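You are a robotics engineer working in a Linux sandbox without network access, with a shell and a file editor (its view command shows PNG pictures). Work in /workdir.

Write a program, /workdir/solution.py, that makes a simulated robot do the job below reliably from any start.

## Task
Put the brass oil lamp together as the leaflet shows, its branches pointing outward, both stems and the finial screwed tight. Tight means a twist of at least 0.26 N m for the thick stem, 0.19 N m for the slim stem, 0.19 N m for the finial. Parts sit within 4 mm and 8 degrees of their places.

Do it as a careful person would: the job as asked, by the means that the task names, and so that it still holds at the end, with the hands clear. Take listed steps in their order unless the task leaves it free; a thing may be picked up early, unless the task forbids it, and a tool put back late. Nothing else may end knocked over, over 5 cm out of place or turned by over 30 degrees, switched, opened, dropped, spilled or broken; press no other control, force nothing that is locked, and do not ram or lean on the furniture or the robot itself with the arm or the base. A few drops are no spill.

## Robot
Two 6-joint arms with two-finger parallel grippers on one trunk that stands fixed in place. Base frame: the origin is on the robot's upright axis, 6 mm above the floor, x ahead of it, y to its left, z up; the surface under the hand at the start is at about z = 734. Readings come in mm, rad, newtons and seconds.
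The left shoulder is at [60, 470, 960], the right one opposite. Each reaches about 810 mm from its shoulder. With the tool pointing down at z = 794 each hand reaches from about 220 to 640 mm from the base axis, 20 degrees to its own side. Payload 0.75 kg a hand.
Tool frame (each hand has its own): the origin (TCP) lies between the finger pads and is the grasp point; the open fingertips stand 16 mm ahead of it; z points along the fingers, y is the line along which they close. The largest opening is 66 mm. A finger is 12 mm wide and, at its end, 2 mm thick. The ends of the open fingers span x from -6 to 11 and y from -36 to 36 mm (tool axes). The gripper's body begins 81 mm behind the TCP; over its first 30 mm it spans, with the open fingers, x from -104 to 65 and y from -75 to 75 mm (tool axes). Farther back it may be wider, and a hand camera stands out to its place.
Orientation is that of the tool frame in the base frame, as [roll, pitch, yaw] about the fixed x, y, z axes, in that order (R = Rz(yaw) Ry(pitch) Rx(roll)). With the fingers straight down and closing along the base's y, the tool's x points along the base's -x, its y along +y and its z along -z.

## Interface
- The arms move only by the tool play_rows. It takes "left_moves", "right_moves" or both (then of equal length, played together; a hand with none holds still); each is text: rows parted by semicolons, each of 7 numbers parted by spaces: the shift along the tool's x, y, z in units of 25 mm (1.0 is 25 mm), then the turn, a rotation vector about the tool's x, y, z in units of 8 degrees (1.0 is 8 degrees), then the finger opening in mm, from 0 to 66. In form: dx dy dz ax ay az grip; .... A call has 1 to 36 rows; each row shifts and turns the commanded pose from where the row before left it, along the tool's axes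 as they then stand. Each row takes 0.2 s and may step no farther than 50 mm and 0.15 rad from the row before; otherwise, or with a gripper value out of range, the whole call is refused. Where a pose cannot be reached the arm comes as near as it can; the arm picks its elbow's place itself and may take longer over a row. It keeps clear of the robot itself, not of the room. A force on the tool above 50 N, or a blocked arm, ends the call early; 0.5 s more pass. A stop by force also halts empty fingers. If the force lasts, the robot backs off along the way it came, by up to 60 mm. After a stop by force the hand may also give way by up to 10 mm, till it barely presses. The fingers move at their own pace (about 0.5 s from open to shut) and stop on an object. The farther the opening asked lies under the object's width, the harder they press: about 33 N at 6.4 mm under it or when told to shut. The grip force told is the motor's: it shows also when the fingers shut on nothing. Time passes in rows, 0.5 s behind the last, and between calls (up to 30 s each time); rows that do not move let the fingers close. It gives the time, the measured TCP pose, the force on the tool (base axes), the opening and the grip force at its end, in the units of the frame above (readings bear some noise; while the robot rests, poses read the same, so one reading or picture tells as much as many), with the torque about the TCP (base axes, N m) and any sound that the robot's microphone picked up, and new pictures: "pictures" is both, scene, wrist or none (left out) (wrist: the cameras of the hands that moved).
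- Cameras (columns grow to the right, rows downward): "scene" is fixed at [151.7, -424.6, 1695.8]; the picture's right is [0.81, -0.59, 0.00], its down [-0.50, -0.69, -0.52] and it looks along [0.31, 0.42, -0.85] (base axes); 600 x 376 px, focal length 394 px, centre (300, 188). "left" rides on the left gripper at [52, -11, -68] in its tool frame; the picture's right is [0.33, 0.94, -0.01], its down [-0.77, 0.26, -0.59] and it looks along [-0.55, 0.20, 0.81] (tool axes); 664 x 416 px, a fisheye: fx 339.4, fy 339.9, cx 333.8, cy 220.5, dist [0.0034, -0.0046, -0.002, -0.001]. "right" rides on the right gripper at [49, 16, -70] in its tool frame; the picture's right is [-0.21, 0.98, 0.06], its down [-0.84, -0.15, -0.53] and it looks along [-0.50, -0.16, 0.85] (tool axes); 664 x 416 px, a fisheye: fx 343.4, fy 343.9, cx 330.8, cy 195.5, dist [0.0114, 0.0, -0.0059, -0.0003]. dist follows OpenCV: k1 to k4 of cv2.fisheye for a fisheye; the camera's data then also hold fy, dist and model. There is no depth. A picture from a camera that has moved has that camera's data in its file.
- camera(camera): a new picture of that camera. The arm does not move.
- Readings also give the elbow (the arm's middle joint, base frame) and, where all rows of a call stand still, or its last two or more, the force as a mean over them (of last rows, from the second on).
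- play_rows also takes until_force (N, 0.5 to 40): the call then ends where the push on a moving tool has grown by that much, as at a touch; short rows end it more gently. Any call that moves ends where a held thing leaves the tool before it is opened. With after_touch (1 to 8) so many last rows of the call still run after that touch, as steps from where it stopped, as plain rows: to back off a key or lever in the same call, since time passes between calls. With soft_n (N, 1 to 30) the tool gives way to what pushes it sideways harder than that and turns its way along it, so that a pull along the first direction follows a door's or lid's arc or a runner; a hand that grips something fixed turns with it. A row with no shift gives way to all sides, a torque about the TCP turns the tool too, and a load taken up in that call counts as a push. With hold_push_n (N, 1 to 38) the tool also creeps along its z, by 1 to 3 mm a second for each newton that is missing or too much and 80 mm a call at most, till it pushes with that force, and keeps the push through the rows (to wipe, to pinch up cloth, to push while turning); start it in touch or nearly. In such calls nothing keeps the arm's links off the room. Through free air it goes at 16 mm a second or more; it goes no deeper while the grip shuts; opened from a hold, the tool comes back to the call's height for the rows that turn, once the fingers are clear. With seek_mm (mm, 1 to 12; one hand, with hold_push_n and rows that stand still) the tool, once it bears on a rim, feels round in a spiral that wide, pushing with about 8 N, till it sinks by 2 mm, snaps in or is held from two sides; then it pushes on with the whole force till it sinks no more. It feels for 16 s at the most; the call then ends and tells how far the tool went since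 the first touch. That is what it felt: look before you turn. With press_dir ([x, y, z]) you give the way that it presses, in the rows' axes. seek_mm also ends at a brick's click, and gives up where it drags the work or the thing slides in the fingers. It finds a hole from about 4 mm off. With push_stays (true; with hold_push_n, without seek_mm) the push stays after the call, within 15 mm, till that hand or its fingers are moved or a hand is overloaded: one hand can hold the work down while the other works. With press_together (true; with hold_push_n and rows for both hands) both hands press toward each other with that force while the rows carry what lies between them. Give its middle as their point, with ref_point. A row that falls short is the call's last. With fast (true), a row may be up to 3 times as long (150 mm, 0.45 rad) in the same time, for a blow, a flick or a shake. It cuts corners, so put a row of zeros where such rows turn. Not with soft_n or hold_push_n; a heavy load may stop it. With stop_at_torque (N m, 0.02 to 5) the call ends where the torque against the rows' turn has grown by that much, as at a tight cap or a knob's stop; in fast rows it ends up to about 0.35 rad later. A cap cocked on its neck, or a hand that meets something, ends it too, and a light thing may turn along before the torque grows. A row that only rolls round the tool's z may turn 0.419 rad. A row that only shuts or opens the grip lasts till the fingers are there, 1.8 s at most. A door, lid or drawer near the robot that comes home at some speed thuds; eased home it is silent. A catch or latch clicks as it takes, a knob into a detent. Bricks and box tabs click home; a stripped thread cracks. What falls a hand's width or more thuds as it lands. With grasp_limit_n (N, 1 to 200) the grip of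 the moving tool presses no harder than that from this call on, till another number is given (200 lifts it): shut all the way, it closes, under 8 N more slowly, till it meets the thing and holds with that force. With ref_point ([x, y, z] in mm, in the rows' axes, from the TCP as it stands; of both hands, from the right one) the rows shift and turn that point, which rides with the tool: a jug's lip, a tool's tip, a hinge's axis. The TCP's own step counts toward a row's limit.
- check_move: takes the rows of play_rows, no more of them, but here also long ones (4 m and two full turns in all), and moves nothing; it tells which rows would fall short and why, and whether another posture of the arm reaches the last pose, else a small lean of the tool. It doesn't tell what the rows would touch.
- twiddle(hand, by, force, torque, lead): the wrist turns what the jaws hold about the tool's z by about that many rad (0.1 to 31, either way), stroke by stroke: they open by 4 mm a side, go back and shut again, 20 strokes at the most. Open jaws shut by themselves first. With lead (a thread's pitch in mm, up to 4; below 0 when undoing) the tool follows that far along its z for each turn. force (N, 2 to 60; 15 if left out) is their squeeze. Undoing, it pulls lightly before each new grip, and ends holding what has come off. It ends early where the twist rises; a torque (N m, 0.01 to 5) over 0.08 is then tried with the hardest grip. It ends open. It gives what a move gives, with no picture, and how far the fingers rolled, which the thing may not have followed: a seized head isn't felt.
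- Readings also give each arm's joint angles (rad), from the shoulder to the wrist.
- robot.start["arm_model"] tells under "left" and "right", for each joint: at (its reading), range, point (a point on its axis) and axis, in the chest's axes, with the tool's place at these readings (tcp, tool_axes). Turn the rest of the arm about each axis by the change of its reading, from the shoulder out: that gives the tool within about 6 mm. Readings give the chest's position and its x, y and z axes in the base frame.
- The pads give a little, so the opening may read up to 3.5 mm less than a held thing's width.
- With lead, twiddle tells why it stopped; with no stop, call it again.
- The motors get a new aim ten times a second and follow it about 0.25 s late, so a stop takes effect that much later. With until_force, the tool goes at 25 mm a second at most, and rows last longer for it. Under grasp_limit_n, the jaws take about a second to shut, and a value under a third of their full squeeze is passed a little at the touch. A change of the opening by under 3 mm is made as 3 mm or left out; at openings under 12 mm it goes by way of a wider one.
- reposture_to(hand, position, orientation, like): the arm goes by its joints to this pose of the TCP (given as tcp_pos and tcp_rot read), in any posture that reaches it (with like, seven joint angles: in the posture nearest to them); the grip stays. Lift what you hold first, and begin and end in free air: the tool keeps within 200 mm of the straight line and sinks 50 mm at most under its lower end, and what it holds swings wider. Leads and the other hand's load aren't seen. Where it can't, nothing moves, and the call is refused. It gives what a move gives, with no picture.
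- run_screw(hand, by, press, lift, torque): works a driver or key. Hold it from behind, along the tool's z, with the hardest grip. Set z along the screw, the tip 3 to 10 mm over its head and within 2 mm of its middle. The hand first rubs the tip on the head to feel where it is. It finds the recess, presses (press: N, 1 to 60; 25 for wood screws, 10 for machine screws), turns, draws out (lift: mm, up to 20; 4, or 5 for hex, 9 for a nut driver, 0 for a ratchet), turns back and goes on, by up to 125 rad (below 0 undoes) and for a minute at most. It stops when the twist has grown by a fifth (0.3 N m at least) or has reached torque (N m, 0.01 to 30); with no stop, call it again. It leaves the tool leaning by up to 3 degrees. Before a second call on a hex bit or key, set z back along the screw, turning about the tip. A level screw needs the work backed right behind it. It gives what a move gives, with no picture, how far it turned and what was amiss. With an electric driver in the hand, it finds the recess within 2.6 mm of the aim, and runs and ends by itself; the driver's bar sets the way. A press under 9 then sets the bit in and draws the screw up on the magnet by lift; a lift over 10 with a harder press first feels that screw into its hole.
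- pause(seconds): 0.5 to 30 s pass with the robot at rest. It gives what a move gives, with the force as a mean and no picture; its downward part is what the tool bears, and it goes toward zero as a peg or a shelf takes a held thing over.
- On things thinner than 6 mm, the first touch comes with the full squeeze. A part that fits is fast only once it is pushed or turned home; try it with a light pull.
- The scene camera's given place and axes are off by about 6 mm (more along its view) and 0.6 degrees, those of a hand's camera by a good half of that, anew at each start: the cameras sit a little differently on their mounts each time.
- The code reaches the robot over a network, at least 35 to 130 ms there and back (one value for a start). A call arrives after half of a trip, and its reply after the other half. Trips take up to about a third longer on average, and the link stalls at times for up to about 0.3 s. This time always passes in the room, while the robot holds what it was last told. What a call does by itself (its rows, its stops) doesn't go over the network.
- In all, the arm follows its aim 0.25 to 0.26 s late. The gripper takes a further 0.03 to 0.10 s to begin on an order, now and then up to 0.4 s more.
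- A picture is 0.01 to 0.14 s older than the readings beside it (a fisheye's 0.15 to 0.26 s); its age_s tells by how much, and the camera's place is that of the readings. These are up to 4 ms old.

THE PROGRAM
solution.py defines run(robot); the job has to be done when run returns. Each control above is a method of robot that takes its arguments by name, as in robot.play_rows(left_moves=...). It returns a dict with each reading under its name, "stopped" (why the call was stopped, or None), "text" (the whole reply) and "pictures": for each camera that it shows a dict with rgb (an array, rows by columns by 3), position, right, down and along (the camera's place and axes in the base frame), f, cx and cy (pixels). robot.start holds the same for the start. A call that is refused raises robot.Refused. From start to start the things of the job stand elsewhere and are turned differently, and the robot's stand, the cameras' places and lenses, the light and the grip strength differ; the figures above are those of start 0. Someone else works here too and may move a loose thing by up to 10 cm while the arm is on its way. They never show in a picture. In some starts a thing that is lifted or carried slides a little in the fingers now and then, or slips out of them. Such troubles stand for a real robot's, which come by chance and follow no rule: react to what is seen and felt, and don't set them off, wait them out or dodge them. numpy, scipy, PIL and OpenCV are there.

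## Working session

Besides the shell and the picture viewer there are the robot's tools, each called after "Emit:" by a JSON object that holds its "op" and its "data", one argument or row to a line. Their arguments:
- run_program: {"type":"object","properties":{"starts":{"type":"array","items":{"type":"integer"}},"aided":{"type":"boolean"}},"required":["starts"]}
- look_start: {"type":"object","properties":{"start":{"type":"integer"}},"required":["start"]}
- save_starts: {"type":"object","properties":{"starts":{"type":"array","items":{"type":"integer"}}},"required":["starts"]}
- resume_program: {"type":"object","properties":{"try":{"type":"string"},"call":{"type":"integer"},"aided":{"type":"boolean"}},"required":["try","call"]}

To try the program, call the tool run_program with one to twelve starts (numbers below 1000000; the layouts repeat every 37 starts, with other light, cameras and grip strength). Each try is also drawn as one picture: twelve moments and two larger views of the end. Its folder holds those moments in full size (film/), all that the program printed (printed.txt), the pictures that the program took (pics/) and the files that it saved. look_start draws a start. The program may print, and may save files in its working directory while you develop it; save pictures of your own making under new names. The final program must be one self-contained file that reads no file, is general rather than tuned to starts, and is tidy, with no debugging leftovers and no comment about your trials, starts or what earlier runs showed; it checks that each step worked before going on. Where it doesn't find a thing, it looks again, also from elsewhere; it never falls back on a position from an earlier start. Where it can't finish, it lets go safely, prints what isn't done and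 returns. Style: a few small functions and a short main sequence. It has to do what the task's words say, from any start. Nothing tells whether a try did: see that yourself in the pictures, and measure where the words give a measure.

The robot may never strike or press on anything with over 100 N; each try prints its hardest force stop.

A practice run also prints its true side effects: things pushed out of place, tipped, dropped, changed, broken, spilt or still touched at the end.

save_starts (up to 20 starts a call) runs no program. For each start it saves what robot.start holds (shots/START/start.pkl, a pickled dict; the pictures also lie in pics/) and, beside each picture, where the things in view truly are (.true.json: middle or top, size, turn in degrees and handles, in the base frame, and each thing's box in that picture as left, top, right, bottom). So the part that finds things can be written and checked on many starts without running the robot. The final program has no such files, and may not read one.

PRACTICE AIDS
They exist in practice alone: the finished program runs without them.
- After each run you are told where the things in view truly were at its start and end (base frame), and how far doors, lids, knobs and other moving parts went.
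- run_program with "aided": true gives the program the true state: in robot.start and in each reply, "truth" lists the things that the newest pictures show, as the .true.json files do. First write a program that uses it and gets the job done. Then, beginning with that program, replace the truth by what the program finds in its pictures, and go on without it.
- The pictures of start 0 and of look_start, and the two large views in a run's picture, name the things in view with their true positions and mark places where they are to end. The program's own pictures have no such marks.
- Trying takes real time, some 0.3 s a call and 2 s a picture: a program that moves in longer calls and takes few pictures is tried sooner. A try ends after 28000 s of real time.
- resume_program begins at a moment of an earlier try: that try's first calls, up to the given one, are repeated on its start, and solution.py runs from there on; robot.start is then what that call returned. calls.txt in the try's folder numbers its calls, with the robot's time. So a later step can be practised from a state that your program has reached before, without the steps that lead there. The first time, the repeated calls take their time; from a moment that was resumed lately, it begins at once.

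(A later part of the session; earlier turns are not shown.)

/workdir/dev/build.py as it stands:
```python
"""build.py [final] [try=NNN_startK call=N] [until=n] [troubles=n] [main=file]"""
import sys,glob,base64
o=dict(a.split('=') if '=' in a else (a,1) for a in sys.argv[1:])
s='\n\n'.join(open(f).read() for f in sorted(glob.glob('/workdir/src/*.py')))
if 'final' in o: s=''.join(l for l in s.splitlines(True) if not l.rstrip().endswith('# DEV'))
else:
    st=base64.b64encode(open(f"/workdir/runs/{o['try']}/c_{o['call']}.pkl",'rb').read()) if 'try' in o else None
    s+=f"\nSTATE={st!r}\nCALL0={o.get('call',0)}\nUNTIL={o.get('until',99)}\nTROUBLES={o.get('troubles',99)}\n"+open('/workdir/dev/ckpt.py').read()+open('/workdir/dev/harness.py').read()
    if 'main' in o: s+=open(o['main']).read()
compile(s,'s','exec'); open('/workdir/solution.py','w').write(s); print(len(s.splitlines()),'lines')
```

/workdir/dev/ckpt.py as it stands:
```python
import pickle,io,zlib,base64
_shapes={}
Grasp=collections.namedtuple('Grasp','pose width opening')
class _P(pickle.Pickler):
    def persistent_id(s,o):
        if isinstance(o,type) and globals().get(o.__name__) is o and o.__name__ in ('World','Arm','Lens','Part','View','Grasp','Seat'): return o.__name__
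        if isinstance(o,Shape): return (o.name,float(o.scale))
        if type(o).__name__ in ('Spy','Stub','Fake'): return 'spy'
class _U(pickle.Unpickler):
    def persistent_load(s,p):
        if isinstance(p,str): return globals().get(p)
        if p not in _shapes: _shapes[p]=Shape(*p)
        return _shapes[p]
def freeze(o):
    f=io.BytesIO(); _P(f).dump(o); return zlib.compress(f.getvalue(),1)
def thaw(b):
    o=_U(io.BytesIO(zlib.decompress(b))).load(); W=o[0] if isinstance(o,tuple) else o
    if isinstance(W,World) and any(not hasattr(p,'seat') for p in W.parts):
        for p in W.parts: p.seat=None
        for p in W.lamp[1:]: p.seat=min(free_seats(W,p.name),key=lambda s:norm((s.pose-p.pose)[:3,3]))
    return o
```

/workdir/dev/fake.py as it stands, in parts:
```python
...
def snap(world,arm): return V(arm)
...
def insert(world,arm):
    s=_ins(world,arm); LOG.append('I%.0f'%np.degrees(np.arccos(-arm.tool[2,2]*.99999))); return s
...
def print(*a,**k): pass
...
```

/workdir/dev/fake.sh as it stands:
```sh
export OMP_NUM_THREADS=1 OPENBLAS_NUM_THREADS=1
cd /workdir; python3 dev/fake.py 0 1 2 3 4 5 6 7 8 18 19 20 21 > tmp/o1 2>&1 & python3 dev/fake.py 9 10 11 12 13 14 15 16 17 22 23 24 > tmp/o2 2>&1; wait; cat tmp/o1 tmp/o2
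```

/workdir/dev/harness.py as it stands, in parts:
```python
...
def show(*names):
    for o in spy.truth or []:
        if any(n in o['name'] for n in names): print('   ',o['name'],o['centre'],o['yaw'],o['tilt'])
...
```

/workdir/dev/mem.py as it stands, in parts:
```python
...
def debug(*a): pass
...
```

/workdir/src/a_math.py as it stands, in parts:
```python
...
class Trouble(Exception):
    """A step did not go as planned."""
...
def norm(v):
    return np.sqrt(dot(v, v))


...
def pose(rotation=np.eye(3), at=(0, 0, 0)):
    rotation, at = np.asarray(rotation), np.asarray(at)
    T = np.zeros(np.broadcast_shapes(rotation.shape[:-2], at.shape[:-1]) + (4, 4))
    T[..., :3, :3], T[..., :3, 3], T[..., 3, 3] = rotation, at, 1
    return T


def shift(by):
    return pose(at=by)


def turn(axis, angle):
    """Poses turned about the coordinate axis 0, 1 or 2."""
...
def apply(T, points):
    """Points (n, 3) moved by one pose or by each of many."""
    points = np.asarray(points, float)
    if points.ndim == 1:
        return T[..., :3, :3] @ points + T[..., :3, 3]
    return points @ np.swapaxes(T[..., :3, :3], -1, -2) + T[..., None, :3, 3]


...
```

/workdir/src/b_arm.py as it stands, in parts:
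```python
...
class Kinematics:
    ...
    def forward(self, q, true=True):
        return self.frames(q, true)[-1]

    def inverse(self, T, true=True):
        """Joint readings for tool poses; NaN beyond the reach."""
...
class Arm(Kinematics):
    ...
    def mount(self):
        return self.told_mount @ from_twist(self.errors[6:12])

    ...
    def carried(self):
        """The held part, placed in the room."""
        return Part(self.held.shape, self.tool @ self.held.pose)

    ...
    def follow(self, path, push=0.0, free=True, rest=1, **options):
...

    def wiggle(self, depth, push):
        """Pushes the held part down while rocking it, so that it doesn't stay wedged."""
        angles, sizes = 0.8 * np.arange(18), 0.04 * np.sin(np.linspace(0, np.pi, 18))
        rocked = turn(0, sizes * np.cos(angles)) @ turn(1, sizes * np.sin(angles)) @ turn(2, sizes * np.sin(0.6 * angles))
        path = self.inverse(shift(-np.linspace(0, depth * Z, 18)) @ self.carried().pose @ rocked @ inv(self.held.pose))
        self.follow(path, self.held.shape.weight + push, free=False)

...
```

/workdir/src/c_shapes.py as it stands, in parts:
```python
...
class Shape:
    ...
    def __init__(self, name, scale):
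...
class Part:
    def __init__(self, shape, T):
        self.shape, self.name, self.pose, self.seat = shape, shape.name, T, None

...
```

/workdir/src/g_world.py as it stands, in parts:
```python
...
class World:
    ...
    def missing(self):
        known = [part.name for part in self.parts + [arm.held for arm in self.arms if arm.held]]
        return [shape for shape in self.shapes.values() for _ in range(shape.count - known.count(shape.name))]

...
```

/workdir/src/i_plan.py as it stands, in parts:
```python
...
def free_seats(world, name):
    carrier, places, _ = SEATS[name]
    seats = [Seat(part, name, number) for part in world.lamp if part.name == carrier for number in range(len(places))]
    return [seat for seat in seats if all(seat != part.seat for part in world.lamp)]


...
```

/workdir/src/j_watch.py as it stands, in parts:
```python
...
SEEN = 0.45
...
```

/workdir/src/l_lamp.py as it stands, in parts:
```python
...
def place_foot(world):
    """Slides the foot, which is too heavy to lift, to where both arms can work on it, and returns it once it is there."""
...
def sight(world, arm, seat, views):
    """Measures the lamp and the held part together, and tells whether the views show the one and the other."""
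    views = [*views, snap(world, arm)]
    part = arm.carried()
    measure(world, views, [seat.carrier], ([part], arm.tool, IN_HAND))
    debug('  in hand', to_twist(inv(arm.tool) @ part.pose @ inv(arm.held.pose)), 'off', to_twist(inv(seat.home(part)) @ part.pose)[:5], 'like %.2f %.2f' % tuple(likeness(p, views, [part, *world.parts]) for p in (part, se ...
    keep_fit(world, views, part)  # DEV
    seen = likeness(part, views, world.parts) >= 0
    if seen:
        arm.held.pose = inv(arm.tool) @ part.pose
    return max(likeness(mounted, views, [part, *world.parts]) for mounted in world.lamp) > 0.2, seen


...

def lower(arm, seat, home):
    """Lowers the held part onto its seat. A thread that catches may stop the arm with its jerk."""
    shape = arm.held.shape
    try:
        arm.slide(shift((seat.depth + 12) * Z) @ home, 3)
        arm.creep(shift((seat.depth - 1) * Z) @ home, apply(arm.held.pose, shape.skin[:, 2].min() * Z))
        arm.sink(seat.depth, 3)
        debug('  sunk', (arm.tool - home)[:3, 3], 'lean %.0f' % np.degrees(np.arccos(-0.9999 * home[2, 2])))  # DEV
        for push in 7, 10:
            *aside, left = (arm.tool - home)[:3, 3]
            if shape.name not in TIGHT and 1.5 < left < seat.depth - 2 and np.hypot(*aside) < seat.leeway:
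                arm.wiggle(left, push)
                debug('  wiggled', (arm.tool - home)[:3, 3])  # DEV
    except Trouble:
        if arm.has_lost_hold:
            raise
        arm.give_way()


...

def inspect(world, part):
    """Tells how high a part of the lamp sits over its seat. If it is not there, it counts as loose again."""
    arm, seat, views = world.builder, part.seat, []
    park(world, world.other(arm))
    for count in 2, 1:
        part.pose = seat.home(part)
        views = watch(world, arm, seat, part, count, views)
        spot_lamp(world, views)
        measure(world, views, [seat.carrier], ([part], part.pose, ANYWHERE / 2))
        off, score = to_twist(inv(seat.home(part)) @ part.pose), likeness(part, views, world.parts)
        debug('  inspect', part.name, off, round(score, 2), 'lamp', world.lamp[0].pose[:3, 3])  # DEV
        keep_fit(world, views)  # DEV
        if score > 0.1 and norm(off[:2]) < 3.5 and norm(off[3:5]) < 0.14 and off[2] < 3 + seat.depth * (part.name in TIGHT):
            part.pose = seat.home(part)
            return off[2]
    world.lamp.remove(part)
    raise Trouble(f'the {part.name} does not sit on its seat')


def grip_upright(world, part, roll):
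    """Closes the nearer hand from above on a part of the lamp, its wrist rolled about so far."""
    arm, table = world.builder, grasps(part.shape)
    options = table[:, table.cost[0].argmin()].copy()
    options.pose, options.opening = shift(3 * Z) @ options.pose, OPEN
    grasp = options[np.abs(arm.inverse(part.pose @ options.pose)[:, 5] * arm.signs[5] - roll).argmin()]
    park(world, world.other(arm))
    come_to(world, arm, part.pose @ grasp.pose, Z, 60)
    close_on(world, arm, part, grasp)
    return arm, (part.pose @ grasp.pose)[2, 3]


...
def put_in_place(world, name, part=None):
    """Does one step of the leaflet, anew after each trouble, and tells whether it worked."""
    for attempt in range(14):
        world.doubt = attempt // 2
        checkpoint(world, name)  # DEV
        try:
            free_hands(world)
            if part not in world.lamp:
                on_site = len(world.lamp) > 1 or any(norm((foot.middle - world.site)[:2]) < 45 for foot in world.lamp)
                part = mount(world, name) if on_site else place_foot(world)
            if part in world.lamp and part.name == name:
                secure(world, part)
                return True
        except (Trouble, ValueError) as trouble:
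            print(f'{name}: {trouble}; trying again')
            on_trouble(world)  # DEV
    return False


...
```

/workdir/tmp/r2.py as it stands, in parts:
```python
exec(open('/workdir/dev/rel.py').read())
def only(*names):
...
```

```bash
cd /workdir && cat src/c_shapes.py | sed -n 1,200p
```

```text
# ---------------------------------------------------------------- the parts' shapes

CELL = 0.25


def sample(image, columns, rows):
    """Bilinear values of an image at pixel places of any array shape."""
    shape, count = np.shape(columns), np.size(columns)
    maps = np.zeros((2, (count // 512 + 1) * 512), np.float32)
    maps[0, :count], maps[1, :count] = np.ravel(columns), np.ravel(rows)
    values = cv2.remap(image, *maps.reshape(2, -1, 512), cv2.INTER_LINEAR, borderMode=cv2.BORDER_REPLICATE)
    return values.reshape(-1, *image.shape[2:])[:count].reshape(shape + image.shape[2:])


def outline_distance(corners):
    """The signed distance to a plane polygon, as a function of two coordinates."""
    corners = np.array(corners, float)
    low, high = corners.min(0) - 12, corners.max(0) + 12
    u, v = np.meshgrid(*(np.arange(a, b + CELL, CELL) for a, b in zip(low, high)))
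    table, inside = np.full(u.shape, np.inf), np.zeros(u.shape, bool)
    for (a, b), (c, d) in zip(corners, np.roll(corners, 1, 0) - corners):
        t = np.clip(((u - a) * c + (v - b) * d) / (c * c + d * d + 1e-9), 0, 1)
        table = np.minimum(table, np.hypot(u - a - t * c, v - b - t * d))
        inside ^= ((v > b + 1e-4) != (v > b + d + 1e-4)) & ((u - a) < (v - b) * c / (d + 1e-12))
    table = np.where(inside, -table, table).astype(np.float32)

    def distance(u, v):
        cu, cv = np.clip(u, float(low[0]), float(high[0])), np.clip(v, float(low[1]), float(high[1]))
        beyond = np.sqrt((u - cu) ** 2 + (v - cv) ** 2)
        return sample(table, (cu - float(low[0])) / CELL, (cv - float(low[1])) / CELL) + 0.9 * beyond
    return distance


def lathe(*profile):
    """A solid turned about z, from its (height, radius) profile."""
    flat = outline_distance([(r, z) for z, r in profile] + [(-r, z) for z, r in profile[::-1]])
    return lambda x, y, z: flat(np.sqrt(x * x + y * y), z)


def slab(outline, across, half):
    """The signed distance to a plate with the given distance to its outline."""
    face = np.abs(across) - half
    outside = np.sqrt(np.maximum(outline, 0) ** 2 + np.maximum(face, 0) ** 2)
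    return outside + np.minimum(np.maximum(outline, face), 0)


PIN_REACH = 71.7
BRANCH_LINE = np.array([(3, 5.5), (9.6, 13.3), (18.6, 16.5), (27.9, 12.4), (35, 3), (41.7, -5.8),
                        (51, -10.9), (60.6, -9.9), (68.5, -3.1), (71.6, 7)])
BRANCH_NORMALS = unit(np.gradient(BRANCH_LINE, axis=0))[:, ::-1] * [-1, 1]


def branch_solid():
    arm = outline_distance(np.vstack([BRANCH_LINE + 4.4 * BRANCH_NORMALS, (BRANCH_LINE - 4.4 * BRANCH_NORMALS)[::-1]]))
    half = [(6.1, 8.9), (6.1, -0.4), (4, -0.4), (4, -20.6), (3, -22.1)]
    tenon = outline_distance(half + [(-x, z) for x, z in half[::-1]])
    pin = lathe((7.3, 7.7), (9.8, 7.7), (9.8, 2.8), (17.7, 2.8), (19.2, 1.5))
    return lambda x, y, z: np.minimum(slab(np.minimum(arm(x, z), tenon(x, z)), y, 3.5), pin(x - PIN_REACH, y, z))


def hub_solid():
    middle = lathe((0, 13), (23, 13))

    def solid(x, y, z):
        along, across = np.maximum(np.abs(x), np.abs(y)), np.minimum(np.abs(x), np.abs(y))
        return np.minimum(middle(x, y, z), slab(slab(along - 28.2, across, 7.6), z - 11.5, 11.5))
    return solid


def spouted_solid():
    bowl = lathe((0, 26.7), (11.9, 39.7), (14.7, 39.8), (14.7, 37), (4, 26), (4, 13), (17.7, 13))

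    def solid(x, y, z):
        radius, spout = np.hypot(x, y), 5.7 * np.exp(3.3 * (np.cos(5 * np.arctan2(y, x)) - 1))
        return bowl(radius - spout * np.clip((radius - 31) / (8.7 + spout), 0, 1), 0, z)
    return solid


ROUND = 24
BRASS_WEIGHT = 8.3e-5
# Each part's solid at nominal size, its count, its order of symmetry about z and the tilts at which it usually rests.
SOLIDS = {
    'foot': (lathe((0, 64.7), (5, 64.7), (5.5, 60), (8, 59.3), (24, 21), (30, 15), (31, 20), (34, 20), (34, 3.6),
                   (59, 3.6), (61, 2)), 1, ROUND, [0]),
    'drip dish': (lathe((0, 38), (12.5, 55), (15, 55.4), (15, 52), (3, 38), (3, 13), (18, 13)), 1, ROUND, [0]),
    'spouted dish': (spouted_solid(), 1, 5, [0]),
    'thick stem': (lathe((0, 13.2), (4.5, 13.2), (14, 9.8), (21, 17.3), (37, 17.3), (46, 7.2), (50.5, 7.7), (54.5, 14.5),
                         (57.5, 14.5), (57.5, 3.6), (85, 3.6), (87.5, 2.2)), 1, ROUND, [0, 90]),
    'hub': (hub_solid(), 1, 4, [0]),
    'cup': (lathe((0, 10.3), (8, 7.5), (11, 7.5), (20.3, 21), (27.5, 21), (28.5, 22.8), (30, 22.8)), 4, ROUND, [0, 62]),
    'slim stem': (lathe((0, 12.4), (3.5, 12.2), (12.5, 8), (23.5, 7), (26, 8.8), (29, 6.8), (37.5, 7), (42, 12.4),
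                        (57.3, 12.4), (62, 6.2), (66, 7), (71, 12.5), (72.5, 12.5), (72.5, 3.6), (95, 3.6), (97.3, 2.2)),
                  1, ROUND, [0, 90]),
    'finial': (lathe((0, 12.4), (17, 12.4), (20, 6), (28.3, 9.2), (35.7, 4.8), (39.7, 5.6), (43.3, 3), (54, 1.5)),
               1, ROUND, [0, 100]),
    'branch': (branch_solid(), 4, 1, [0, 90]),
}


class Shape:
    """A kind of part at its true size, with sample points in it and on it."""

    def __init__(self, name, scale):
        self.name, self.scale = name, scale
        self.solid, self.count, self.symmetry, self.tilts = SOLIDS[name]
        points = scale * grid(np.arange(-68, 84, 2.0), np.arange(-68, 69, 2.0), np.arange(-23, 100, 2.0))
        points = np.random.default_rng(0).permutation(points[self.distance(points) < 1])
        depth = self.distance(points)
        self.body, self.skin = points[depth < -1], points[depth > -1.1]
        self.normals = self.gradient(self.skin)
        self.skin = self.skin - self.distance(self.skin)[:, None] * self.normals
        self.middle = (self.skin.min(0) + self.skin.max(0)) / 2
        self.middle[:2] *= self.symmetry == 1
        self.radius = norm(self.skin - self.middle).max()
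        self.balls = np.c_[spread_out(self.skin[:600], 36), np.ones(36)]
        self.weight = BRASS_WEIGHT * np.clip(0.5 - depth / 2, 0, 1).sum() * (2 * scale) ** 3

    def distance(self, points):
        return self.scale * self.solid(*np.moveaxis((points / self.scale).astype(np.float32), -1, 0))

    def gradient(self, points):
        around = self.distance(points[..., None, :] + 0.4 * np.vstack([np.eye(3), -np.eye(3)]))
        return unit(around[..., :3] - around[..., 3:])

    def graze(self, eyes, rays):
        """How near each ray comes to the solid (below 0: how deep), and where."""
        at = dot(self.middle - eyes, rays)
        for steps in np.arange(-self.radius, self.radius + 3, 3), np.arange(-2, 2.1, 0.4):
            gaps = self.distance(eyes[:, None] + (at[:, None] + steps)[..., None] * rays[:, None])
            at = at + steps[gaps.argmin(1)]
        return gaps.min(1), eyes + at[:, None] * rays

    def overhang(self, eyes, rays, outward, reach):
        """How far each ray lies beyond the stretch of the silhouette that faces its way, and where."""
        gaps, where = self.graze(eyes + reach * outward, rays)
        normals = self.gradient(where)
        facing = dot(normals, outward)
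        return np.where(facing > 0.7, gaps - reach * facing, 99), where - gaps[:, None] * normals


class Part:
    def __init__(self, shape, T):
        self.shape, self.name, self.pose, self.seat = shape, shape.name, T, None

    @property
    def middle(self):
        return apply(self.pose, self.shape.middle)

    def distance(self, points):
        return self.shape.distance(apply(inv(self.pose), points))

    def passing(self, eyes, rays):
        """How near each ray comes to the part."""
        eyes, rays = np.broadcast_arrays(eyes, rays)
        gaps = norm(np.cross(self.middle - eyes, rays)) - self.shape.radius
        near = gaps < 6
        if near.any():
            gaps[near] = self.shape.graze(apply(inv(self.pose), eyes[near]), rays[near] @ self.pose[:3, :3])[0]
        return gaps
    def __repr__(self): return f'<{self.name} {self.middle.round(1)} tilt {np.degrees(np.arccos(np.clip(self.pose[2, 2], -1, 1))):.1f}>'  # DEV


# The hand as balls (x, y, z, radius) in the tool frame; a finger's y counts from its pad.
FINGER = np.array([(x, inner + r, z, r) for z, inner, r, xs in (
    (15, 0, 1, (-2, 2.5, 7)), (12, 0, 1.8, (-3, 2.5, 8)), (8, 0, 2.7, (-3, 2.5, 8)), (3, 0, 3.8, (-3.5, 2.5, 8.5)),
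    (-4, 0, 5.3, (-4.5, 2.5, 9)), (-12, 0.5, 7, (-5.5, 9.5)), (-22, 1, 9, (-7, 11)), (-34, 2, 11, (-10, 13)),
    (-46, 2, 13, (-13, 15)), (-63, 5, 13, (-9, 9))) for x in xs])
FINGER_SECTIONS = (((-3, 8), (0, 2), 16), ((-25, 27), (2, 27), -44), ((-25, 27), (3, 27), -56), ((-19, 19), (6, 27), -75))
PALM = np.array([(0, y, -88, 21) for y in range(-60, 61, 20)] + [
    (-12, 0, -112, 30), (-84, 0, -116, 30), (-52, 0, -122, 20), (0, 0, -155, 42), (0, 0, -200, 42)])
PALM_BOXES = grid([-20, 20], [-76, 76], [-73, -98]), grid([-110, 68], [-30, 30], [-70, -220])


def finger_balls(width):
    one = FINGER + np.multiply.outer(width, [[0, 0.5, 0, 0]])
    return np.concatenate([one, one * [1, -1, 1, 1]], -2)


def finger_pieces(width):
    """The fingers as tapered boxes: (piece, end, corner, xyz)."""
    rings = np.array([[[(x, side * (width / 2 + y), z) for x in xs for y in ys] for xs, ys, z in FINGER_SECTIONS] for side in (-1, 1)])
    return np.stack([rings[:, :-1], rings[:, 1:]], 2).reshape(-1, 2, 4, 3)


def ball_distance(points, balls):
    """The distance from points to the nearest of some balls, where that is small."""
    gaps = np.full(points.shape[:-1], 200.0)
    near = ((points > balls[:, :3].min(0) - 130) & (points < balls[:, :3].max(0) + 130)).all(-1)
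    gaps[near] = np.concatenate([(cdist(chunk, balls[:, :3]) - balls[:, 3]).min(1) for chunk in chunks(points[near], 1000)])
    return gaps


def move_balls(T, balls):
    centres = apply(T, balls[..., :3])
    return np.concatenate([centres, np.broadcast_to(balls[..., 3:], centres.shape[:-1] + (1,))], -1)
```

```bash
cd /workdir && for d in runs/03[1-4]_start*; do echo -n "$(basename $d): "; awk '/^== /{n=$3" "$4} /pulled/{printf "%s:%s  ", n, $3}' $d/log.txt | sed 's/ t=[0-9]*//g'; echo; done
```

```text
031_start10: 
031_start11: 
031_start7: 
031_start8: 
032_start12: 
032_start13: 
032_start14: 
032_start15: 
032_start16: 
032_start17: 
032_start18: 
032_start19: 
033_start12: thick stem:5.2  slim stem:5.8  finial:6.8  finial:8.7  finial:-0.1  
033_start14: thick stem:3.8  slim stem:3.4  finial:5.7  finial:-0.1  
033_start19: thick stem:4.0  slim stem:6.6  finial:3.6  finial:0.1  
033_start20: thick stem:4.6  
033_start21: thick stem:2.3  thick stem:0.0  slim stem:5.1  finial:5.4  finial:0.1  
033_start22: thick stem:6.9  thick stem:0.2  slim stem:4.8  slim stem:11.4  slim stem:0.2  finial:5.9  finial:0.1  
033_start23: thick stem:2.3  slim stem:5.7  finial:13.2  finial:0.0  
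033_start24: 
034_start20: finial:0.2  
034_start24: finial:5.6  finial:11.7  finial:6.6  finial:12.0  
034_start37: finial:-0.0  
034_start38: finial:0.1  
034_start39: slim stem:0.1  finial:0.0  
034_start40: finial:-0.0  
034_start41: finial:0.1  
034_start42: 
034_start43: finial:4.0  finial:0.1  
034_start46: finial:0.1  
034_start47: thick stem:-0.1  slim stem:-0.1  finial:-0.2  
034_start55: thick stem:0.0  slim stem:-0.1  finial:-0.1  
awk: fatal: cannot open file `runs/031_start11/log.txt' for reading: No such file or directory
awk: fatal: cannot open file `runs/031_start7/log.txt' for reading: No such file or directory
awk: fatal: cannot open file `runs/031_start8/log.txt' for reading: No such file or directory
awk: fatal: cannot open file `runs/032_start12/log.txt' for reading: No such file or directory
awk: fatal: cannot open file `runs/032_start13/log.txt' for reading: No such file or directory
awk: fatal: cannot open file `runs/032_start14/log.txt' for reading: No such file or directory
awk: fatal: cannot open file `runs/032_start15/log.txt' for reading: No such file or directory
awk: fatal: cannot open file `runs/032_start16/log.txt' for reading: No such file or directory
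awk: fatal: cannot open file `runs/032_start17/log.txt' for reading: No such file or directory
awk: fatal: cannot open file `runs/032_start18/log.txt' for reading: No such file or directory
awk: fatal: cannot open file `runs/032_start19/log.txt' for reading: No such file or directory
```

```bash
cd /workdir && cat > tmp/att.py <<'E'
import glob,re,collections
c=collections.defaultdict(list)
for f in sorted(glob.glob('runs/03[34]_start*/log.txt')):
    name=None;cur=[]
    for l in list(open(f))+['== 0 end t=0']:
        if l.startswith('=='):
            if cur: 
                c[name].append(sum('sunk' in x for x in cur))
                if c[name][-1]>1: print(f[5:-8],name,' | '.join(re.sub(r'\s+',' ',x.strip()).split(' ',1)[1] for x in cur))
            name=re.match(r'== \d+ (.*) t=',l).group(1);cur=[]
        elif 'sunk' in l or 'wiggled' in l: cur.append(l)
for k,v in c.items(): print(k,collections.Counter(v))
E
python3 tmp/att.py
```

```text
033_start12 finial sunk [ 0.58 -0.57 9.01] lean 67 | sunk [ 0.65 -1.29 6.93] lean 66
033_start22 slim stem sunk [ 0.5 -0.56 8.51] lean 72 | sunk [ 1.34 -0.16 6.79] lean 71
034_start24 branch sunk [0.38 1.05 0.01] lean 89 | sunk [0.17 1.63 4.85] lean 90 | wiggled [0.5 2.66 0.54]
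034_start24 finial sunk [ 0.37 -1.92 8. ] lean 50 | sunk [-0.93 -1.66 8.67] lean 53 | sunk [-0.82 -1.15 8.1 ] lean 52 | sunk [-0.28 0.07 8.42] lean 53
034_start38 spouted dish sunk [-0.13 0.37 29.05] lean 1 | sunk [ 0.26 0.05 29.04] lean 1 | sunk [-0.45 -1.63 0.44] lean 1
034_start43 finial sunk [-0.11 -0.05 8.89] lean 47 | sunk [-0.15 -0.74 8.59] lean 47
drip dish Counter({1: 20})
thick stem Counter({1: 19})
hub Counter({1: 19})
slim stem Counter({1: 17, 2: 1})
branch Counter({1: 71, 2: 1})
cup Counter({1: 71})
spouted dish Counter({1: 16, 3: 1})
finial Counter({1: 14, 2: 2, 4: 1})
```

```bash
cd /workdir && cat > tmp/e.py <<'E'
import sys; sys.path.insert(0,'/workdir/dev'); from ed import *
sub('b_arm','''    def wiggle(self, depth, push):''','''    def stir(self, radius):
        """Rubs the held part round on what bears it, so that it finds a seat that it has just missed."""
        offsets = radius * np.sin(np.linspace(0, np.pi, 35))[:, None] * apply(turn(2, 0.7 * np.arange(35)), X)
        self.follow(self.inverse(shift(offsets) @ self.forward(self.goal)), self.held.shape.weight + 2, free=False)

    def wiggle(self, depth, push):''')
sub('l_lamp','''def lower(arm, seat, home):''','''def lower(arm, seat, home, feel_round):''')
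sub('l_lamp','''        for push in 7, 10:
''','''        if feel_round and (arm.tool - home)[2, 3] > 0.7 * seat.depth:
            arm.stir(4)
            debug('  stirred', (arm.tool - home)[:3, 3])  # DEV
        for push in 7, 10:
''')
sub('l_lamp','''        lower(arm, seat, home)
''','''        lower(arm, seat, home, attempt > 0)
''')
sub('l_lamp','''    views = [*views, snap(world, arm)]
    part = arm.carried()
''','''    views = [*views, snap(world, arm)]
    if arm.has_lost_hold:
        raise Trouble(f'the {seat.name} has slipped out')
    part = arm.carried()
''')
sub('l_lamp','''def inspect(world, part):''','''def inspect(world, part, enough=0.1):''')
sub('l_lamp','''        if score > 0.1 and norm(off[:2])''','''        if score > enough and norm(off[:2])''')
sub('l_lamp','''def grip_upright(''','''def fallen_home(world, name):
    """A missing part that has dropped onto its seat, if there is one."""
    for seat in free_seats(world, name) if world.shapes[name] in world.missing() else []:
        if world.doubt or any(norm(spot - seat.pose[:3, 3]) < 120 for spot in world.lost):
            part = Part(world.shapes[name], seat.pose, seat)
            world.parts.append(part)
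            world.lamp.append(part)
            try:
                inspect(world, part, SEEN)
                return part
            except Trouble:
                world.parts, world.lamp = ([other for other in parts if other is not part] for parts in (world.parts, world.lamp))


def grip_upright(''')
sub('c_shapes','''    def __init__(self, shape, T):
        self.shape, self.name, self.pose, self.seat = shape, shape.name, T, None''','''    def __init__(self, shape, T, seat=None):
        self.shape, self.name, self.pose, self.seat = shape, shape.name, T, seat''')
sub('l_lamp','''part = mount(world, name) if on_site else place_foot(world)''','''part = fallen_home(world, name) or mount(world, name) if on_site else place_foot(world)''')
E
sleep 420; cat tmp/fake_out.txt tmp/o1 tmp/o2 | cut -c1-200
```

```text
0 d=[501, 627] | fo: l23 | fo: | dr: l0 I0 | th: l51@29 I40 l0@31 | hu: l0 I0 | sl: l40@51 I50 l0@52 | br: r21@71 H17/110 l32@18 I2 | br: r20@19!-1 I92 | br: r24@51!1 I85 | br: r3@55 H15/110 l47@18 I2
1 d=[514, 614] | fo: l60 | fo: | dr: l0 I0 | th: l49@30 I40 l0@32 | hu: l11 I11 | sl: l39@51 I50 l0@53 | br: r23@21 I17 | br: r4@74 H18/110 l50@18 I2 | br: r4@74 H18/110 l50@18 I2 | br: r8@74 H18/110 
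2 d=[501, 627] | fo: l60 | fo: | dr: l18 I2 | th: l53@27!0 I40 l0@29 | hu: l0 I0 | sl: l37@49!-1 I80 l0@48 | br: r14@51!-1 H11/110 l35@16 I2 | br: r1@68!0 H14/110 l50@16 I2 | br: r14@68!0 H14/110 l50@
3 d=[502, 616] | fo: l0 | fo: | dr: l11 I11 | th: l40@30 I50 l0@32 | hu: l0 I0 | sl: l40@51 I50 l0@53 | br: r24@17 I17 | br: r3@71 H18/110 l50@18 I2 | br: r8@73 H18/110 l51@18 I2 | br: r10@0!-1 H8/110
4 d=[671, 498] | fo: r23 | fo: | dr: r11 I11 | th: r49@29 I40 r0@31 | hu: r0 I0 | sl: l40@50!1 I50 r0@51 | br: l22@37!0 I72 | br: l4@64 H14/110 r53@17 I2 | br: l1@69!-1 H17/110 r43@17 I2 | br: l21@34!
5 d=[642, 505] | fo: r23 | fo: | dr: r0 I0 | th: l30@30 I60 r0@32 | hu: r22@21 S7(539,-570) | hu: r23!1 I23 | sl: r41@51!0 I50 r0@53 | br: l38@17 I32 | br: r8@18 I3 | br: r25@17 I32 | br: l2@71!0 I90 
6 d=[509, 701] | fo: l50 | fo: | dr: l30 I40 | th: l40@28 I50 l0@30 | hu: l36 I40 | sl: l30@49 I60 l0@50 | br: r28@18 S49(449,-60) | br: r38@29 I32 | br: r49@19 H3/110 l45@32 I47 | br: r13@41!-1 H16/1
7 d=[500, 576] | fo: l0 | fo: | dr: l0 I0 | th: l25@29 I67 l0@30 | hu: l0 I0 | sl: l50@48 I40 l0@50 | br: r39@16 I17 | br: r22@34 I74 | br: r3@68 H16/110 l31@17 I2 | br: r4@68 H16/110 l50@17 I2 | cu: 
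8 d=[505, 642] | fo: l23 | fo: | dr: l0 I0 | th: l0@26 I0 l0@29 | hu: l0 I0 | sl: l24@47!-1 I67 l0@48 | br: r23@15 I32 | br: r3@67 H14/110 l50@16 I2 | br: r3@67 H14/110 l50@16 I2 | br: - | cu: r0 I2 |
18 d=[627, 485] | fo: r0 | fo: | dr: l23 I23 | th: l39@33 H8/110 r70@28 I0 r0@31 | hu: l30 I30 | sl: l40@49 I50 r0@51 | br: r6@17 I90 | br: r9@17 I3 | br: r19@45 H18/110 l72@21 I17 | br: r6@0 H31/110 
19 d=[503, 675] | fo: l60 | fo: | dr: l11 I11 | th: l29@29 I60 l0@31 | hu: l0 I0 | sl: l12@51!0 I79 l0@51 | br: r45@16 I47 | br: r51@22 TROUBLE<the branch has shifted in the hand ['insert', 'insert', 
20 d=[686, 503] | fo: r30 | fo: | dr: l51@47 S0(420,60) | dr: l29 I40 | th: l22@29 I70 r0@30 | hu: l40 I40 | sl: r23@47 I23 r0@50 | br: r9@16 I3 | br: r23@42 I77 | br: r20@0 H10/110 l40@25 I62 | br: r
21 d=[514, 614] | fo: l50 | fo: | dr: l11 I11 | th: l40@28 I50 l0@30 | hu: l0 I0 | sl: l31@52!0 I60 l0@51 | br: r29@0 H12/110 l70@17 I2 | br: r23@49 I85 | br: r5@68 H16/110 l30@17 I2 | br: r5@68!-0 H1
9 d=[675, 503] | fo: r30 | fo: | dr: l51@48 S0(480,60) | dr: l25 I40 | th: l52@28 I40 r0@30 | hu: l40 I40 | sl: r30@48 I30 r0@50 | br: r7@17 I1 | br: r4@17!0 I90 | br: r20@68!1 H20/110 l79@17 I90 | br
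10 d=[501, 627] | fo: l23 | fo: | dr: l0 I0 | th: l39@27 I50 l0@29 | hu: l0 I0 | sl: l9@49 I111 l0@48 | br: r11@20 I18 | br: r7@17 S42(509,-60) | br: r17@20 S43(570,60) | br: r49@24 S42(509,-59) | br:
11 d=[505, 642] | fo: l23 | fo: | dr: l0 I0 | th: l49@30 I40 l0@32 | hu: l0 I0 | sl: l51@51 I40 l0@53 | br: r25@17 I32 | br: r41@20 I47 | br: r4@72 H18/110 l51@18 I2 | br: r27@39!-3 H5/110 l46@18 I2 |
12 d=[504, 580] | fo: l0 | fo: | dr: l8 I21 | th: l29@27 I60 l0@28 | hu: l0 I0 | sl: l40@45 I50 l0@47 | br: r22@31 I74 | br: r2@66 H13/110 l50@16 I2 | br: r19@50!-0 H12/110 l31@16 I2 | br: r4@66 H13/1
13 d=[675, 503] | fo: r50 | fo: | dr: l40 I40 | th: l40@28 I50 r0@30 | hu: l40 I40 | sl: l40@48 I50 r0@50 | br: r22@39 I77 | br: r4@62 H9/110 l62@19 I32 | br: r3@0!-1 H36/110 l42@70 H38/110 r36@16 I2 
14 d=[503, 697] | fo: l30 | fo: | dr: l11 I11 | th: l31@30 I60 l0@31 | hu: l0 I0 | sl: l51@55!1 I40 l0@52 | br: r26@19 H3/110 l50@34 I47 | br: r22@35 I74 | br: r22@70 H16/110 l78@17 I2 | br: r24@44!1 
15 d=[499, 602] | fo: l0 | fo: | dr: l0 I0 | th: l49@30 I40 l0@32 | hu: l0 I0 | sl: l15@54 I100 l0@53 | br: r22@36 I74 | br: r24@66 I90 | br: r22@17 I17 | br: r2@72 H18/110 l40@18 I2 | cu: r0 I2 | cu:
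16 d=[690, 509] | fo: r60 | fo: | dr: l40 I40 | th: l29@27 I60 r0@28 | hu: l50 I50 | sl: l40@45 I50 r0@47 | br: r10@16 I3 | br: r26@61 H24/110 l48@15 I47 | br: r6@16 H29/110 l57@68 H37/110 r45@16 I2 |
17 d=[505, 642] | fo: l60 | fo: | dr: l0 I0 | th: l50@27 I40 l0@29 | hu: l0 I0 | sl: l49@47 I40 l0@49 | br: r38@15 I32 | br: r16@0!1 H11/110 l55@16 I2 | br: r5@66!1 H15/110 l50@16 I2 | br: r22@43 H15/
22 d=[653, 504] | fo: r23 | fo: | dr: l22 I30 | th: l42@26 I50 r0@28 | hu: l40 I40 | sl: l22@46!1 I67 r0@47 | br: r23@15 I4 | br: r22@37!1 I77 | br: r4@46 I90 | br: - | cu: r0 I2 | cu: r0 I2 | cu: r23
23 d=[638, 500] | fo: r0 | fo: | dr: l30 I30 | th: l50@27 I40 r0@30 | hu: l30 I30 | sl: l11@49!0 I79 r0@49 | br: r5@16 I1 | br: r3@16 I90 | br: r19@43!1 H13/110 l74@16 I32 | br: r19@0 H37/110 l61@71 H
24 d=[616, 502] | fo: r23 | fo: | dr: l41@47 S0(449,60) | dr: l23 I23 | th: l39@27 I50 r0@29 | hu: l30 I30 | sl: l30@46 I30 r0@49 | br: r9@16 I3 | br: r9@68 I90 | br: r3@66 H11/110 l37@16 I17 | br: r3
0 d=[501, 627] | fo: l23 | fo: | dr: l0 I0 | th: l51@29 I40 l0@31 | hu: l0 I0 | sl: l40@51 I50 l0@52 | br: r21@71 H17/110 l32@18 I2 | br: r20@19!-1 I92 | br: r24@51!1 I85 | br: r3@55 H15/110 l47@18 I2
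1 d=[514, 614] | fo: l60 | fo: | dr: l0 I0 | th: l49@30 I40 l0@32 | hu: l11 I11 | sl: l39@51 I50 l0@53 | br: r23@21 I17 | br: r4@74 H18/110 l50@18 I2 | br: r4@74 H18/110 l50@18 I2 | br: r8@74 H18/110 
2 d=[501, 627] | fo: l60 | fo: | dr: l18 I2 | th: l53@27!0 I40 l0@29 | hu: l0 I0 | sl: l37@49!-1 I80 l0@48 | br: r14@51!-1 H11/110 l35@16 I2 | br: r1@68!0 H14/110 l50@16 I2 | br: r14@68!0 H14/110 l50@
3 d=[502, 616] | fo: l0 | fo: | dr: l11 I11 | th: l40@30 I50 l0@32 | hu: l0 I0 | sl: l40@51 I50 l0@53 | br: r24@17 I17 | br: r3@71 H18/110 l50@18 I2 | br: r8@73 H18/110 l51@18 I2 | br: r10@0!-1 H8/110
4 d=[671, 498] | fo: r23 | fo: | dr: r11 I11 | th: r49@29 I40 r0@31 | hu: r0 I0 | sl: l40@50!1 I50 r0@51 | br: l22@37!0 I72 | br: l4@64 H14/110 r53@17 I2 | br: l1@69!-1 H17/110 r43@17 I2 | br: l21@34!
5 d=[642, 505] | fo: r23 | fo: | dr: r0 I0 | th: l30@30 I60 r0@32 | hu: r22@21 S7(539,-570) | hu: r23!1 I23 | sl: r41@51!0 I50 r0@53 | br: l38@17 I32 | br: r8@18 I3 | br: r25@17 I32 | br: l2@71!0 I90 
6 d=[509, 701] | fo: l50 | fo: | dr: l30 I40 | th: l40@28 I50 l0@30 | hu: l36 I40 | sl: l30@49 I60 l0@50 | br: r28@18 S49(449,-60) | br: r38@29 I32 | br: r49@19 H3/110 l45@32 I47 | br: r13@41!-1 H16/1
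7 d=[500, 576] | fo: l0 | fo: | dr: l0 I0 | th: l25@29 I67 l0@30 | hu: l0 I0 | sl: l50@48 I40 l0@50 | br: r39@16 I17 | br: r22@34 I74 | br: r3@68 H16/110 l31@17 I2 | br: r4@68 H16/110 l50@17 I2 | cu: 
8 d=[505, 642] | fo: l23 | fo: | dr: l0 I0 | th: l0@26 I0 l0@29 | hu: l0 I0 | sl: l24@47!-1 I67 l0@48 | br: r23@15 I32 | br: r3@67 H14/110 l50@16 I2 | br: r3@67 H14/110 l50@16 I2 | br: - | cu: r0 I2 |
18 d=[627, 485] | fo: r0 | fo: | dr: l23 I23 | th: l39@33 H8/110 r70@28 I0 r0@31 | hu: l30 I30 | sl: l40@49 I50 r0@51 | br: r6@17 I90 | br: r9@17 I3 | br: r19@45 H18/110 l72@21 I17 | br: r6@0 H31/110 
19 d=[503, 675] | fo: l60 | fo: | dr: l11 I11 | th: l29@29 I60 l0@31 | hu: l0 I0 | sl: l12@51!0 I79 l0@51 | br: r45@16 I47 | br: r51@22 TROUBLE<the branch has shifted in the hand ['insert', 'insert', 
20 d=[686, 503] | fo: r30 | fo: | dr: l51@47 S0(420,60) | dr: l29 I40 | th: l22@29 I70 r0@30 | hu: l40 I40 | sl: r23@47 I23 r0@50 | br: r9@16 I3 | br: r23@42 I77 | br: r20@0 H10/110 l40@25 I62 | br: r
21 d=[514, 614] | fo: l50 | fo: | dr: l11 I11 | th: l40@28 I50 l0@30 | hu: l0 I0 | sl: l31@52!0 I60 l0@51 | br: r29@0 H12/110 l70@17 I2 | br: r23@49 I85 | br: r5@68 H16/110 l30@17 I2 | br: r5@68!-0 H1
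9 d=[675, 503] | fo: r30 | fo: | dr: l51@48 S0(480,60) | dr: l25 I40 | th: l52@28 I40 r0@30 | hu: l40 I40 | sl: r30@48 I30 r0@50 | br: r7@17 I1 | br: r4@17!0 I90 | br: r20@68!1 H20/110 l79@17 I90 | br
10 d=[501, 627] | fo: l23 | fo: | dr: l0 I0 | th: l39@27 I50 l0@29 | hu: l0 I0 | sl: l9@49 I111 l0@48 | br: r11@20 I18 | br: r7@17 S42(509,-60) | br: r17@20 S43(570,60) | br: r49@24 S42(509,-59) | br:
11 d=[505, 642] | fo: l23 | fo: | dr: l0 I0 | th: l49@30 I40 l0@32 | hu: l0 I0 | sl: l51@51 I40 l0@53 | br: r25@17 I32 | br: r41@20 I47 | br: r4@72 H18/110 l51@18 I2 | br: r27@39!-3 H5/110 l46@18 I2 |
12 d=[504, 580] | fo: l0 | fo: | dr: l8 I21 | th: l29@27 I60 l0@28 | hu: l0 I0 | sl: l40@45 I50 l0@47 | br: r22@31 I74 | br: r2@66 H13/110 l50@16 I2 | br: r19@50!-0 H12/110 l31@16 I2 | br: r4@66 H13/1
13 d=[675, 503] | fo: r50 | fo: | dr: l40 I40 | th: l40@28 I50 r0@30 | hu: l40 I40 | sl: l40@48 I50 r0@50 | br: r22@39 I77 | br: r4@62 H9/110 l62@19 I32 | br: r3@0!-1 H36/110 l42@70 H38/110 r36@16 I2 
14 d=[503, 697] | fo: l30 | fo: | dr: l11 I11 | th: l31@30 I60 l0@31 | hu: l0 I0 | sl: l51@55!1 I40 l0@52 | br: r26@19 H3/110 l50@34 I47 | br: r22@35 I74 | br: r22@70 H16/110 l78@17 I2 | br: r24@44!1 
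15 d=[499, 602] | fo: l0 | fo: | dr: l0 I0 | th: l49@30 I40 l0@32 | hu: l0 I0 | sl: l15@54 I100 l0@53 | br: r22@36 I74 | br: r24@66 I90 | br: r22@17 I17 | br: r2@72 H18/110 l40@18 I2 | cu: r0 I2 | cu:
16 d=[690, 509] | fo: r60 | fo: | dr: l40 I40 | th: l29@27 I60 r0@28 | hu: l50 I50 | sl: l40@45 I50 r0@47 | br: r10@16 I3 | br: r26@61 H24/110 l48@15 I47 | br: r6@16 H29/110 l57@68 H37/110 r45@16 I2 |
17 d=[505, 642] | fo: l60 | fo: | dr: l0 I0 | th: l50@27 I40 l0@29 | hu: l0 I0 | sl: l49@47 I40 l0@49 | br: r38@15 I32 | br: r16@0!1 H11/110 l55@16 I2 | br: r5@66!1 H15/110 l50@16 I2 | br: r22@43 H15/
22 d=[653, 504] | fo: r23 | fo: | dr: l22 I30 | th: l42@26 I50 r0@28 | hu: l40 I40 | sl: l22@46!1 I67 r0@47 | br: r23@15 I4 | br: r22@37!1 I77 | br: r4@46 I90 | br: - | cu: r0 I2 | cu: r0 I2 | cu: r23
23 d=[638, 500] | fo: r0 | fo: | dr: l30 I30 | th: l50@27 I40 r0@30 | hu: l30 I30 | sl: l11@49!0 I79 r0@49 | br: r5@16 I1 | br: r3@16 I90 | br: r19@43!1 H13/110 l74@16 I32 | br: r19@0 H37/110 l61@71 H
24 d=[616, 502] | fo: r23 | fo: | dr: l41@47 S0(449,60) | dr: l23 I23 | th: l39@27 I50 r0@29 | hu: l30 I30 | sl: l30@46 I30 r0@49 | br: r9@16 I3 | br: r9@68 I90 | br: r3@66 H11/110 l37@16 I17 | br: r3
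```

```bash
cd /workdir && sed -i 's#; wait; cat tmp/o1 tmp/o2#; wait; cat tmp/o1 tmp/o2 | awk '"'"'{n=gsub(/TROUBLE/,""); s=gsub(/ S[0-9]/,""); h=gsub(/ H[0-9]/,""); print $1,"T"n,"S"s,"H"h,substr($0,length($0)-40)}'"'"'#' dev/fake.sh && cat tmp/o1 tmp/o2 | awk '{n=gsub(/TROUBLE/,""); s=gsub(/ S[0-9]/,""); h=gsub(/ H[0-9]/,""); print $1,"T"n,"S"s,"H"h,substr($0,length($0)-40)}'; python3 tmp/e.py; cat > tmp/m_fin.py <<'E'
_aim=aim
OFF=[(0,0),(0,0),(0,0),(0,0)]
def aim(world,arm,seat,home):
    h=_aim(world,arm,seat,home); o=OFF.pop(0) if OFF else (0,0); debug('  OFFSET',o); return shift([*o,0])@h
_sight=sight
def sight(*a):
    r=_sight(*a); show('finial','slim'); return r
E
python3 dev/build.py try=034_start24 call=1283 troubles=2 main=tmp/m_fin.py; ls runs/034_start24 | head -3; df -h /workdir | tail -1; du -sh runs
```

```text
0 T0 S0 H3 52@11!-0 I50 l0@14 n=871 sim=1440 cpu=46s
1 T0 S0 H3 : l50@11 I50 l0@14 n=871 sim=1459 cpu=42s
2 T0 S0 H4 : l49@10 I50 l0@13 n=894 sim=1485 cpu=41s
3 T0 S0 H3 l31@11!1 I70 l0@14 n=871 sim=1439 cpu=39s
4 T0 S1 H3 fi: r0@11 I0 r0@14 n=898 sim=1508 cpu=40s
5 T0 S2 H1 : l41@11 I60 r0@14 n=879 sim=1472 cpu=62s
6 T0 S1 H4 47@14!-0 I60 l0@14 n=921 sim=1575 cpu=59s
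7 T0 S0 H2 : l50@10 I50 l0@14 n=848 sim=1391 cpu=37s
8 T0 S0 H3 : l48@10 I50 l0@13 n=820 sim=1372 cpu=45s
18 T0 S0 H5 70 r72@11 I0 r0@14 n=915 sim=1521 cpu=65s
19 T1 S1 H4 : l20@12 I89 l0@14 n=933 sim=1625 cpu=61s
20 T0 S1 H2 : l18@12 I89 r0@13 n=880 sim=1470 cpu=36s
21 T0 S0 H3 : l41@10 I60 l0@14 n=871 sim=1468 cpu=40s
9 T0 S1 H1 l25@13!0 I80 r0@14 n=807 sim=1382 cpu=26s
10 T0 S5 H4 l34@10 I70 l0@13 n=1038 sim=1740 cpu=112s
11 T0 S0 H3 : l48@11 I50 l0@14 n=871 sim=1468 cpu=52s
12 T0 S0 H3 l45@10!0 I60 l0@13 n=871 sim=1463 cpu=44s
13 T0 S0 H3 : l30@10 I70 r0@13 n=819 sim=1348 cpu=33s
14 T0 S0 H5 : l38@11 I50 l0@14 n=924 sim=1616 cpu=70s
15 T0 S0 H1 l50@11!0 I50 l0@14 n=825 sim=1353 cpu=31s
16 T0 S0 H5 : l34@10 I50 r0@13 n=915 sim=1520 cpu=36s
17 T0 S0 H4 : l22@10 I67 l0@13 n=894 sim=1514 cpu=58s
22 T0 S0 H0 : l22@12 I80 r0@13 n=750 sim=1221 cpu=24s
23 T0 S0 H3 : l50@10 I50 r0@13 n=869 sim=1410 cpu=37s
24 T0 S2 H2 : l51@10 I50 r0@13 n=900 sim=1479 cpu=45s
2149 lines
c_1010.pkl
c_1064.pkl
c_1118.pkl
/dev/vda        252G   14G   68G  17% /
12G	runs
```

```bash
cd /workdir && sed -i 's/^OFF=.*/OFF=[(2.5,0),(2.5,0),(0,0),(0,0)]/' tmp/m_fin.py && python3 dev/build.py try=034_start24 call=1283 troubles=2 main=tmp/m_fin.py
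```

```text
2149 lines
```

Emit:
{"op": "resume_program", "data": {
  "try": "034_start24",
  "call": 1283,
  "aided": true
}}

```text
start 24: the program ran to its end; ended at 2753 s after 294 calls; force stops 0; side effects: none; picture: runs/035_start24/film.png
truly, at the start (base frame, mm): lamp foot middle [549.0, -119.0, 763.0], turned -14.0 degrees; drip dish middle [565.0, 272.0, 753.0], turned 56.0 degrees; lamp hub middle [454.0, 260.0, 756.0], turned -13.0 degrees; spouted oil dish middle [594.0, 163.0, 753.0], turned -66.0 degrees; lamp branch middle [332.0, -410.0, 751.0], turned 171.0 degrees; oil cup middle [468.0, -566.0, 749.0], turned -25.0 degrees; lamp branch middle [407.0, -440.0, 761.0], turned 35.0 degrees; oil cup middle [515.0, -361.0, 759.0], turned 53.0 degrees; lamp branch middle [357.0, -509.0, 749.0], turned -113.0 degrees; oil cup middle [498.0, -487.0, 759.0], turned 69.0 degrees; lamp branch middle [589.0, -531.0, 743.0], turned -115.0 degrees; oil cup middle [587.0, -381.0, 759.0], turned -88.0 degrees; thick stem middle [657.0, 270.0, 750.0], turned -59.0 degrees; slim stem middle [345.0, 247.0, 757.0], turned 19.0 degrees; finial middle [300.0, 90.0, 744.0], turned -6.0 degrees; stem board middle [487.0, 233.0, 743.0], turned -88.0 degrees
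truly, at the end (base frame, mm): lamp foot middle [361.0, -67.0, 763.0], turned -24.0 degrees; drip dish middle [361.0, -67.0, 775.0], turned 57.0 degrees; lamp hub middle [361.0, -68.0, 849.0], turned 4.0 degrees; spouted oil dish middle [358.0, -66.0, 937.0], turned -102.0 degrees; lamp branch middle [357.0, -11.0, 859.0], turned 94.0 degrees; oil cup middle [453.0, -61.0, 883.0], turned 84.0 degrees; lamp branch middle [365.0, -124.0, 859.0], turned -86.0 degrees; oil cup middle [368.0, -159.0, 883.0], turned -6.0 degrees; lamp branch middle [417.0, -64.0, 859.0], turned 4.0 degrees; oil cup middle [270.0, -75.0, 883.0], turned -117.0 degrees; lamp branch middle [305.0, -72.0, 859.0], turned -176.0 degrees; oil cup middle [355.0, 23.0, 883.0], turned -66.0 degrees; thick stem middle [361.0, -67.0, 826.0], turned -138.0 degrees; slim stem middle [361.0, -67.0, 907.0], turned -129.0 degrees; finial middle [361.0, -67.0, 972.0], turned -56.0 degrees; branch board middle [438.0, -414.0, 752.0], turned -100.0 degrees
END 1577 2752.5 927
```

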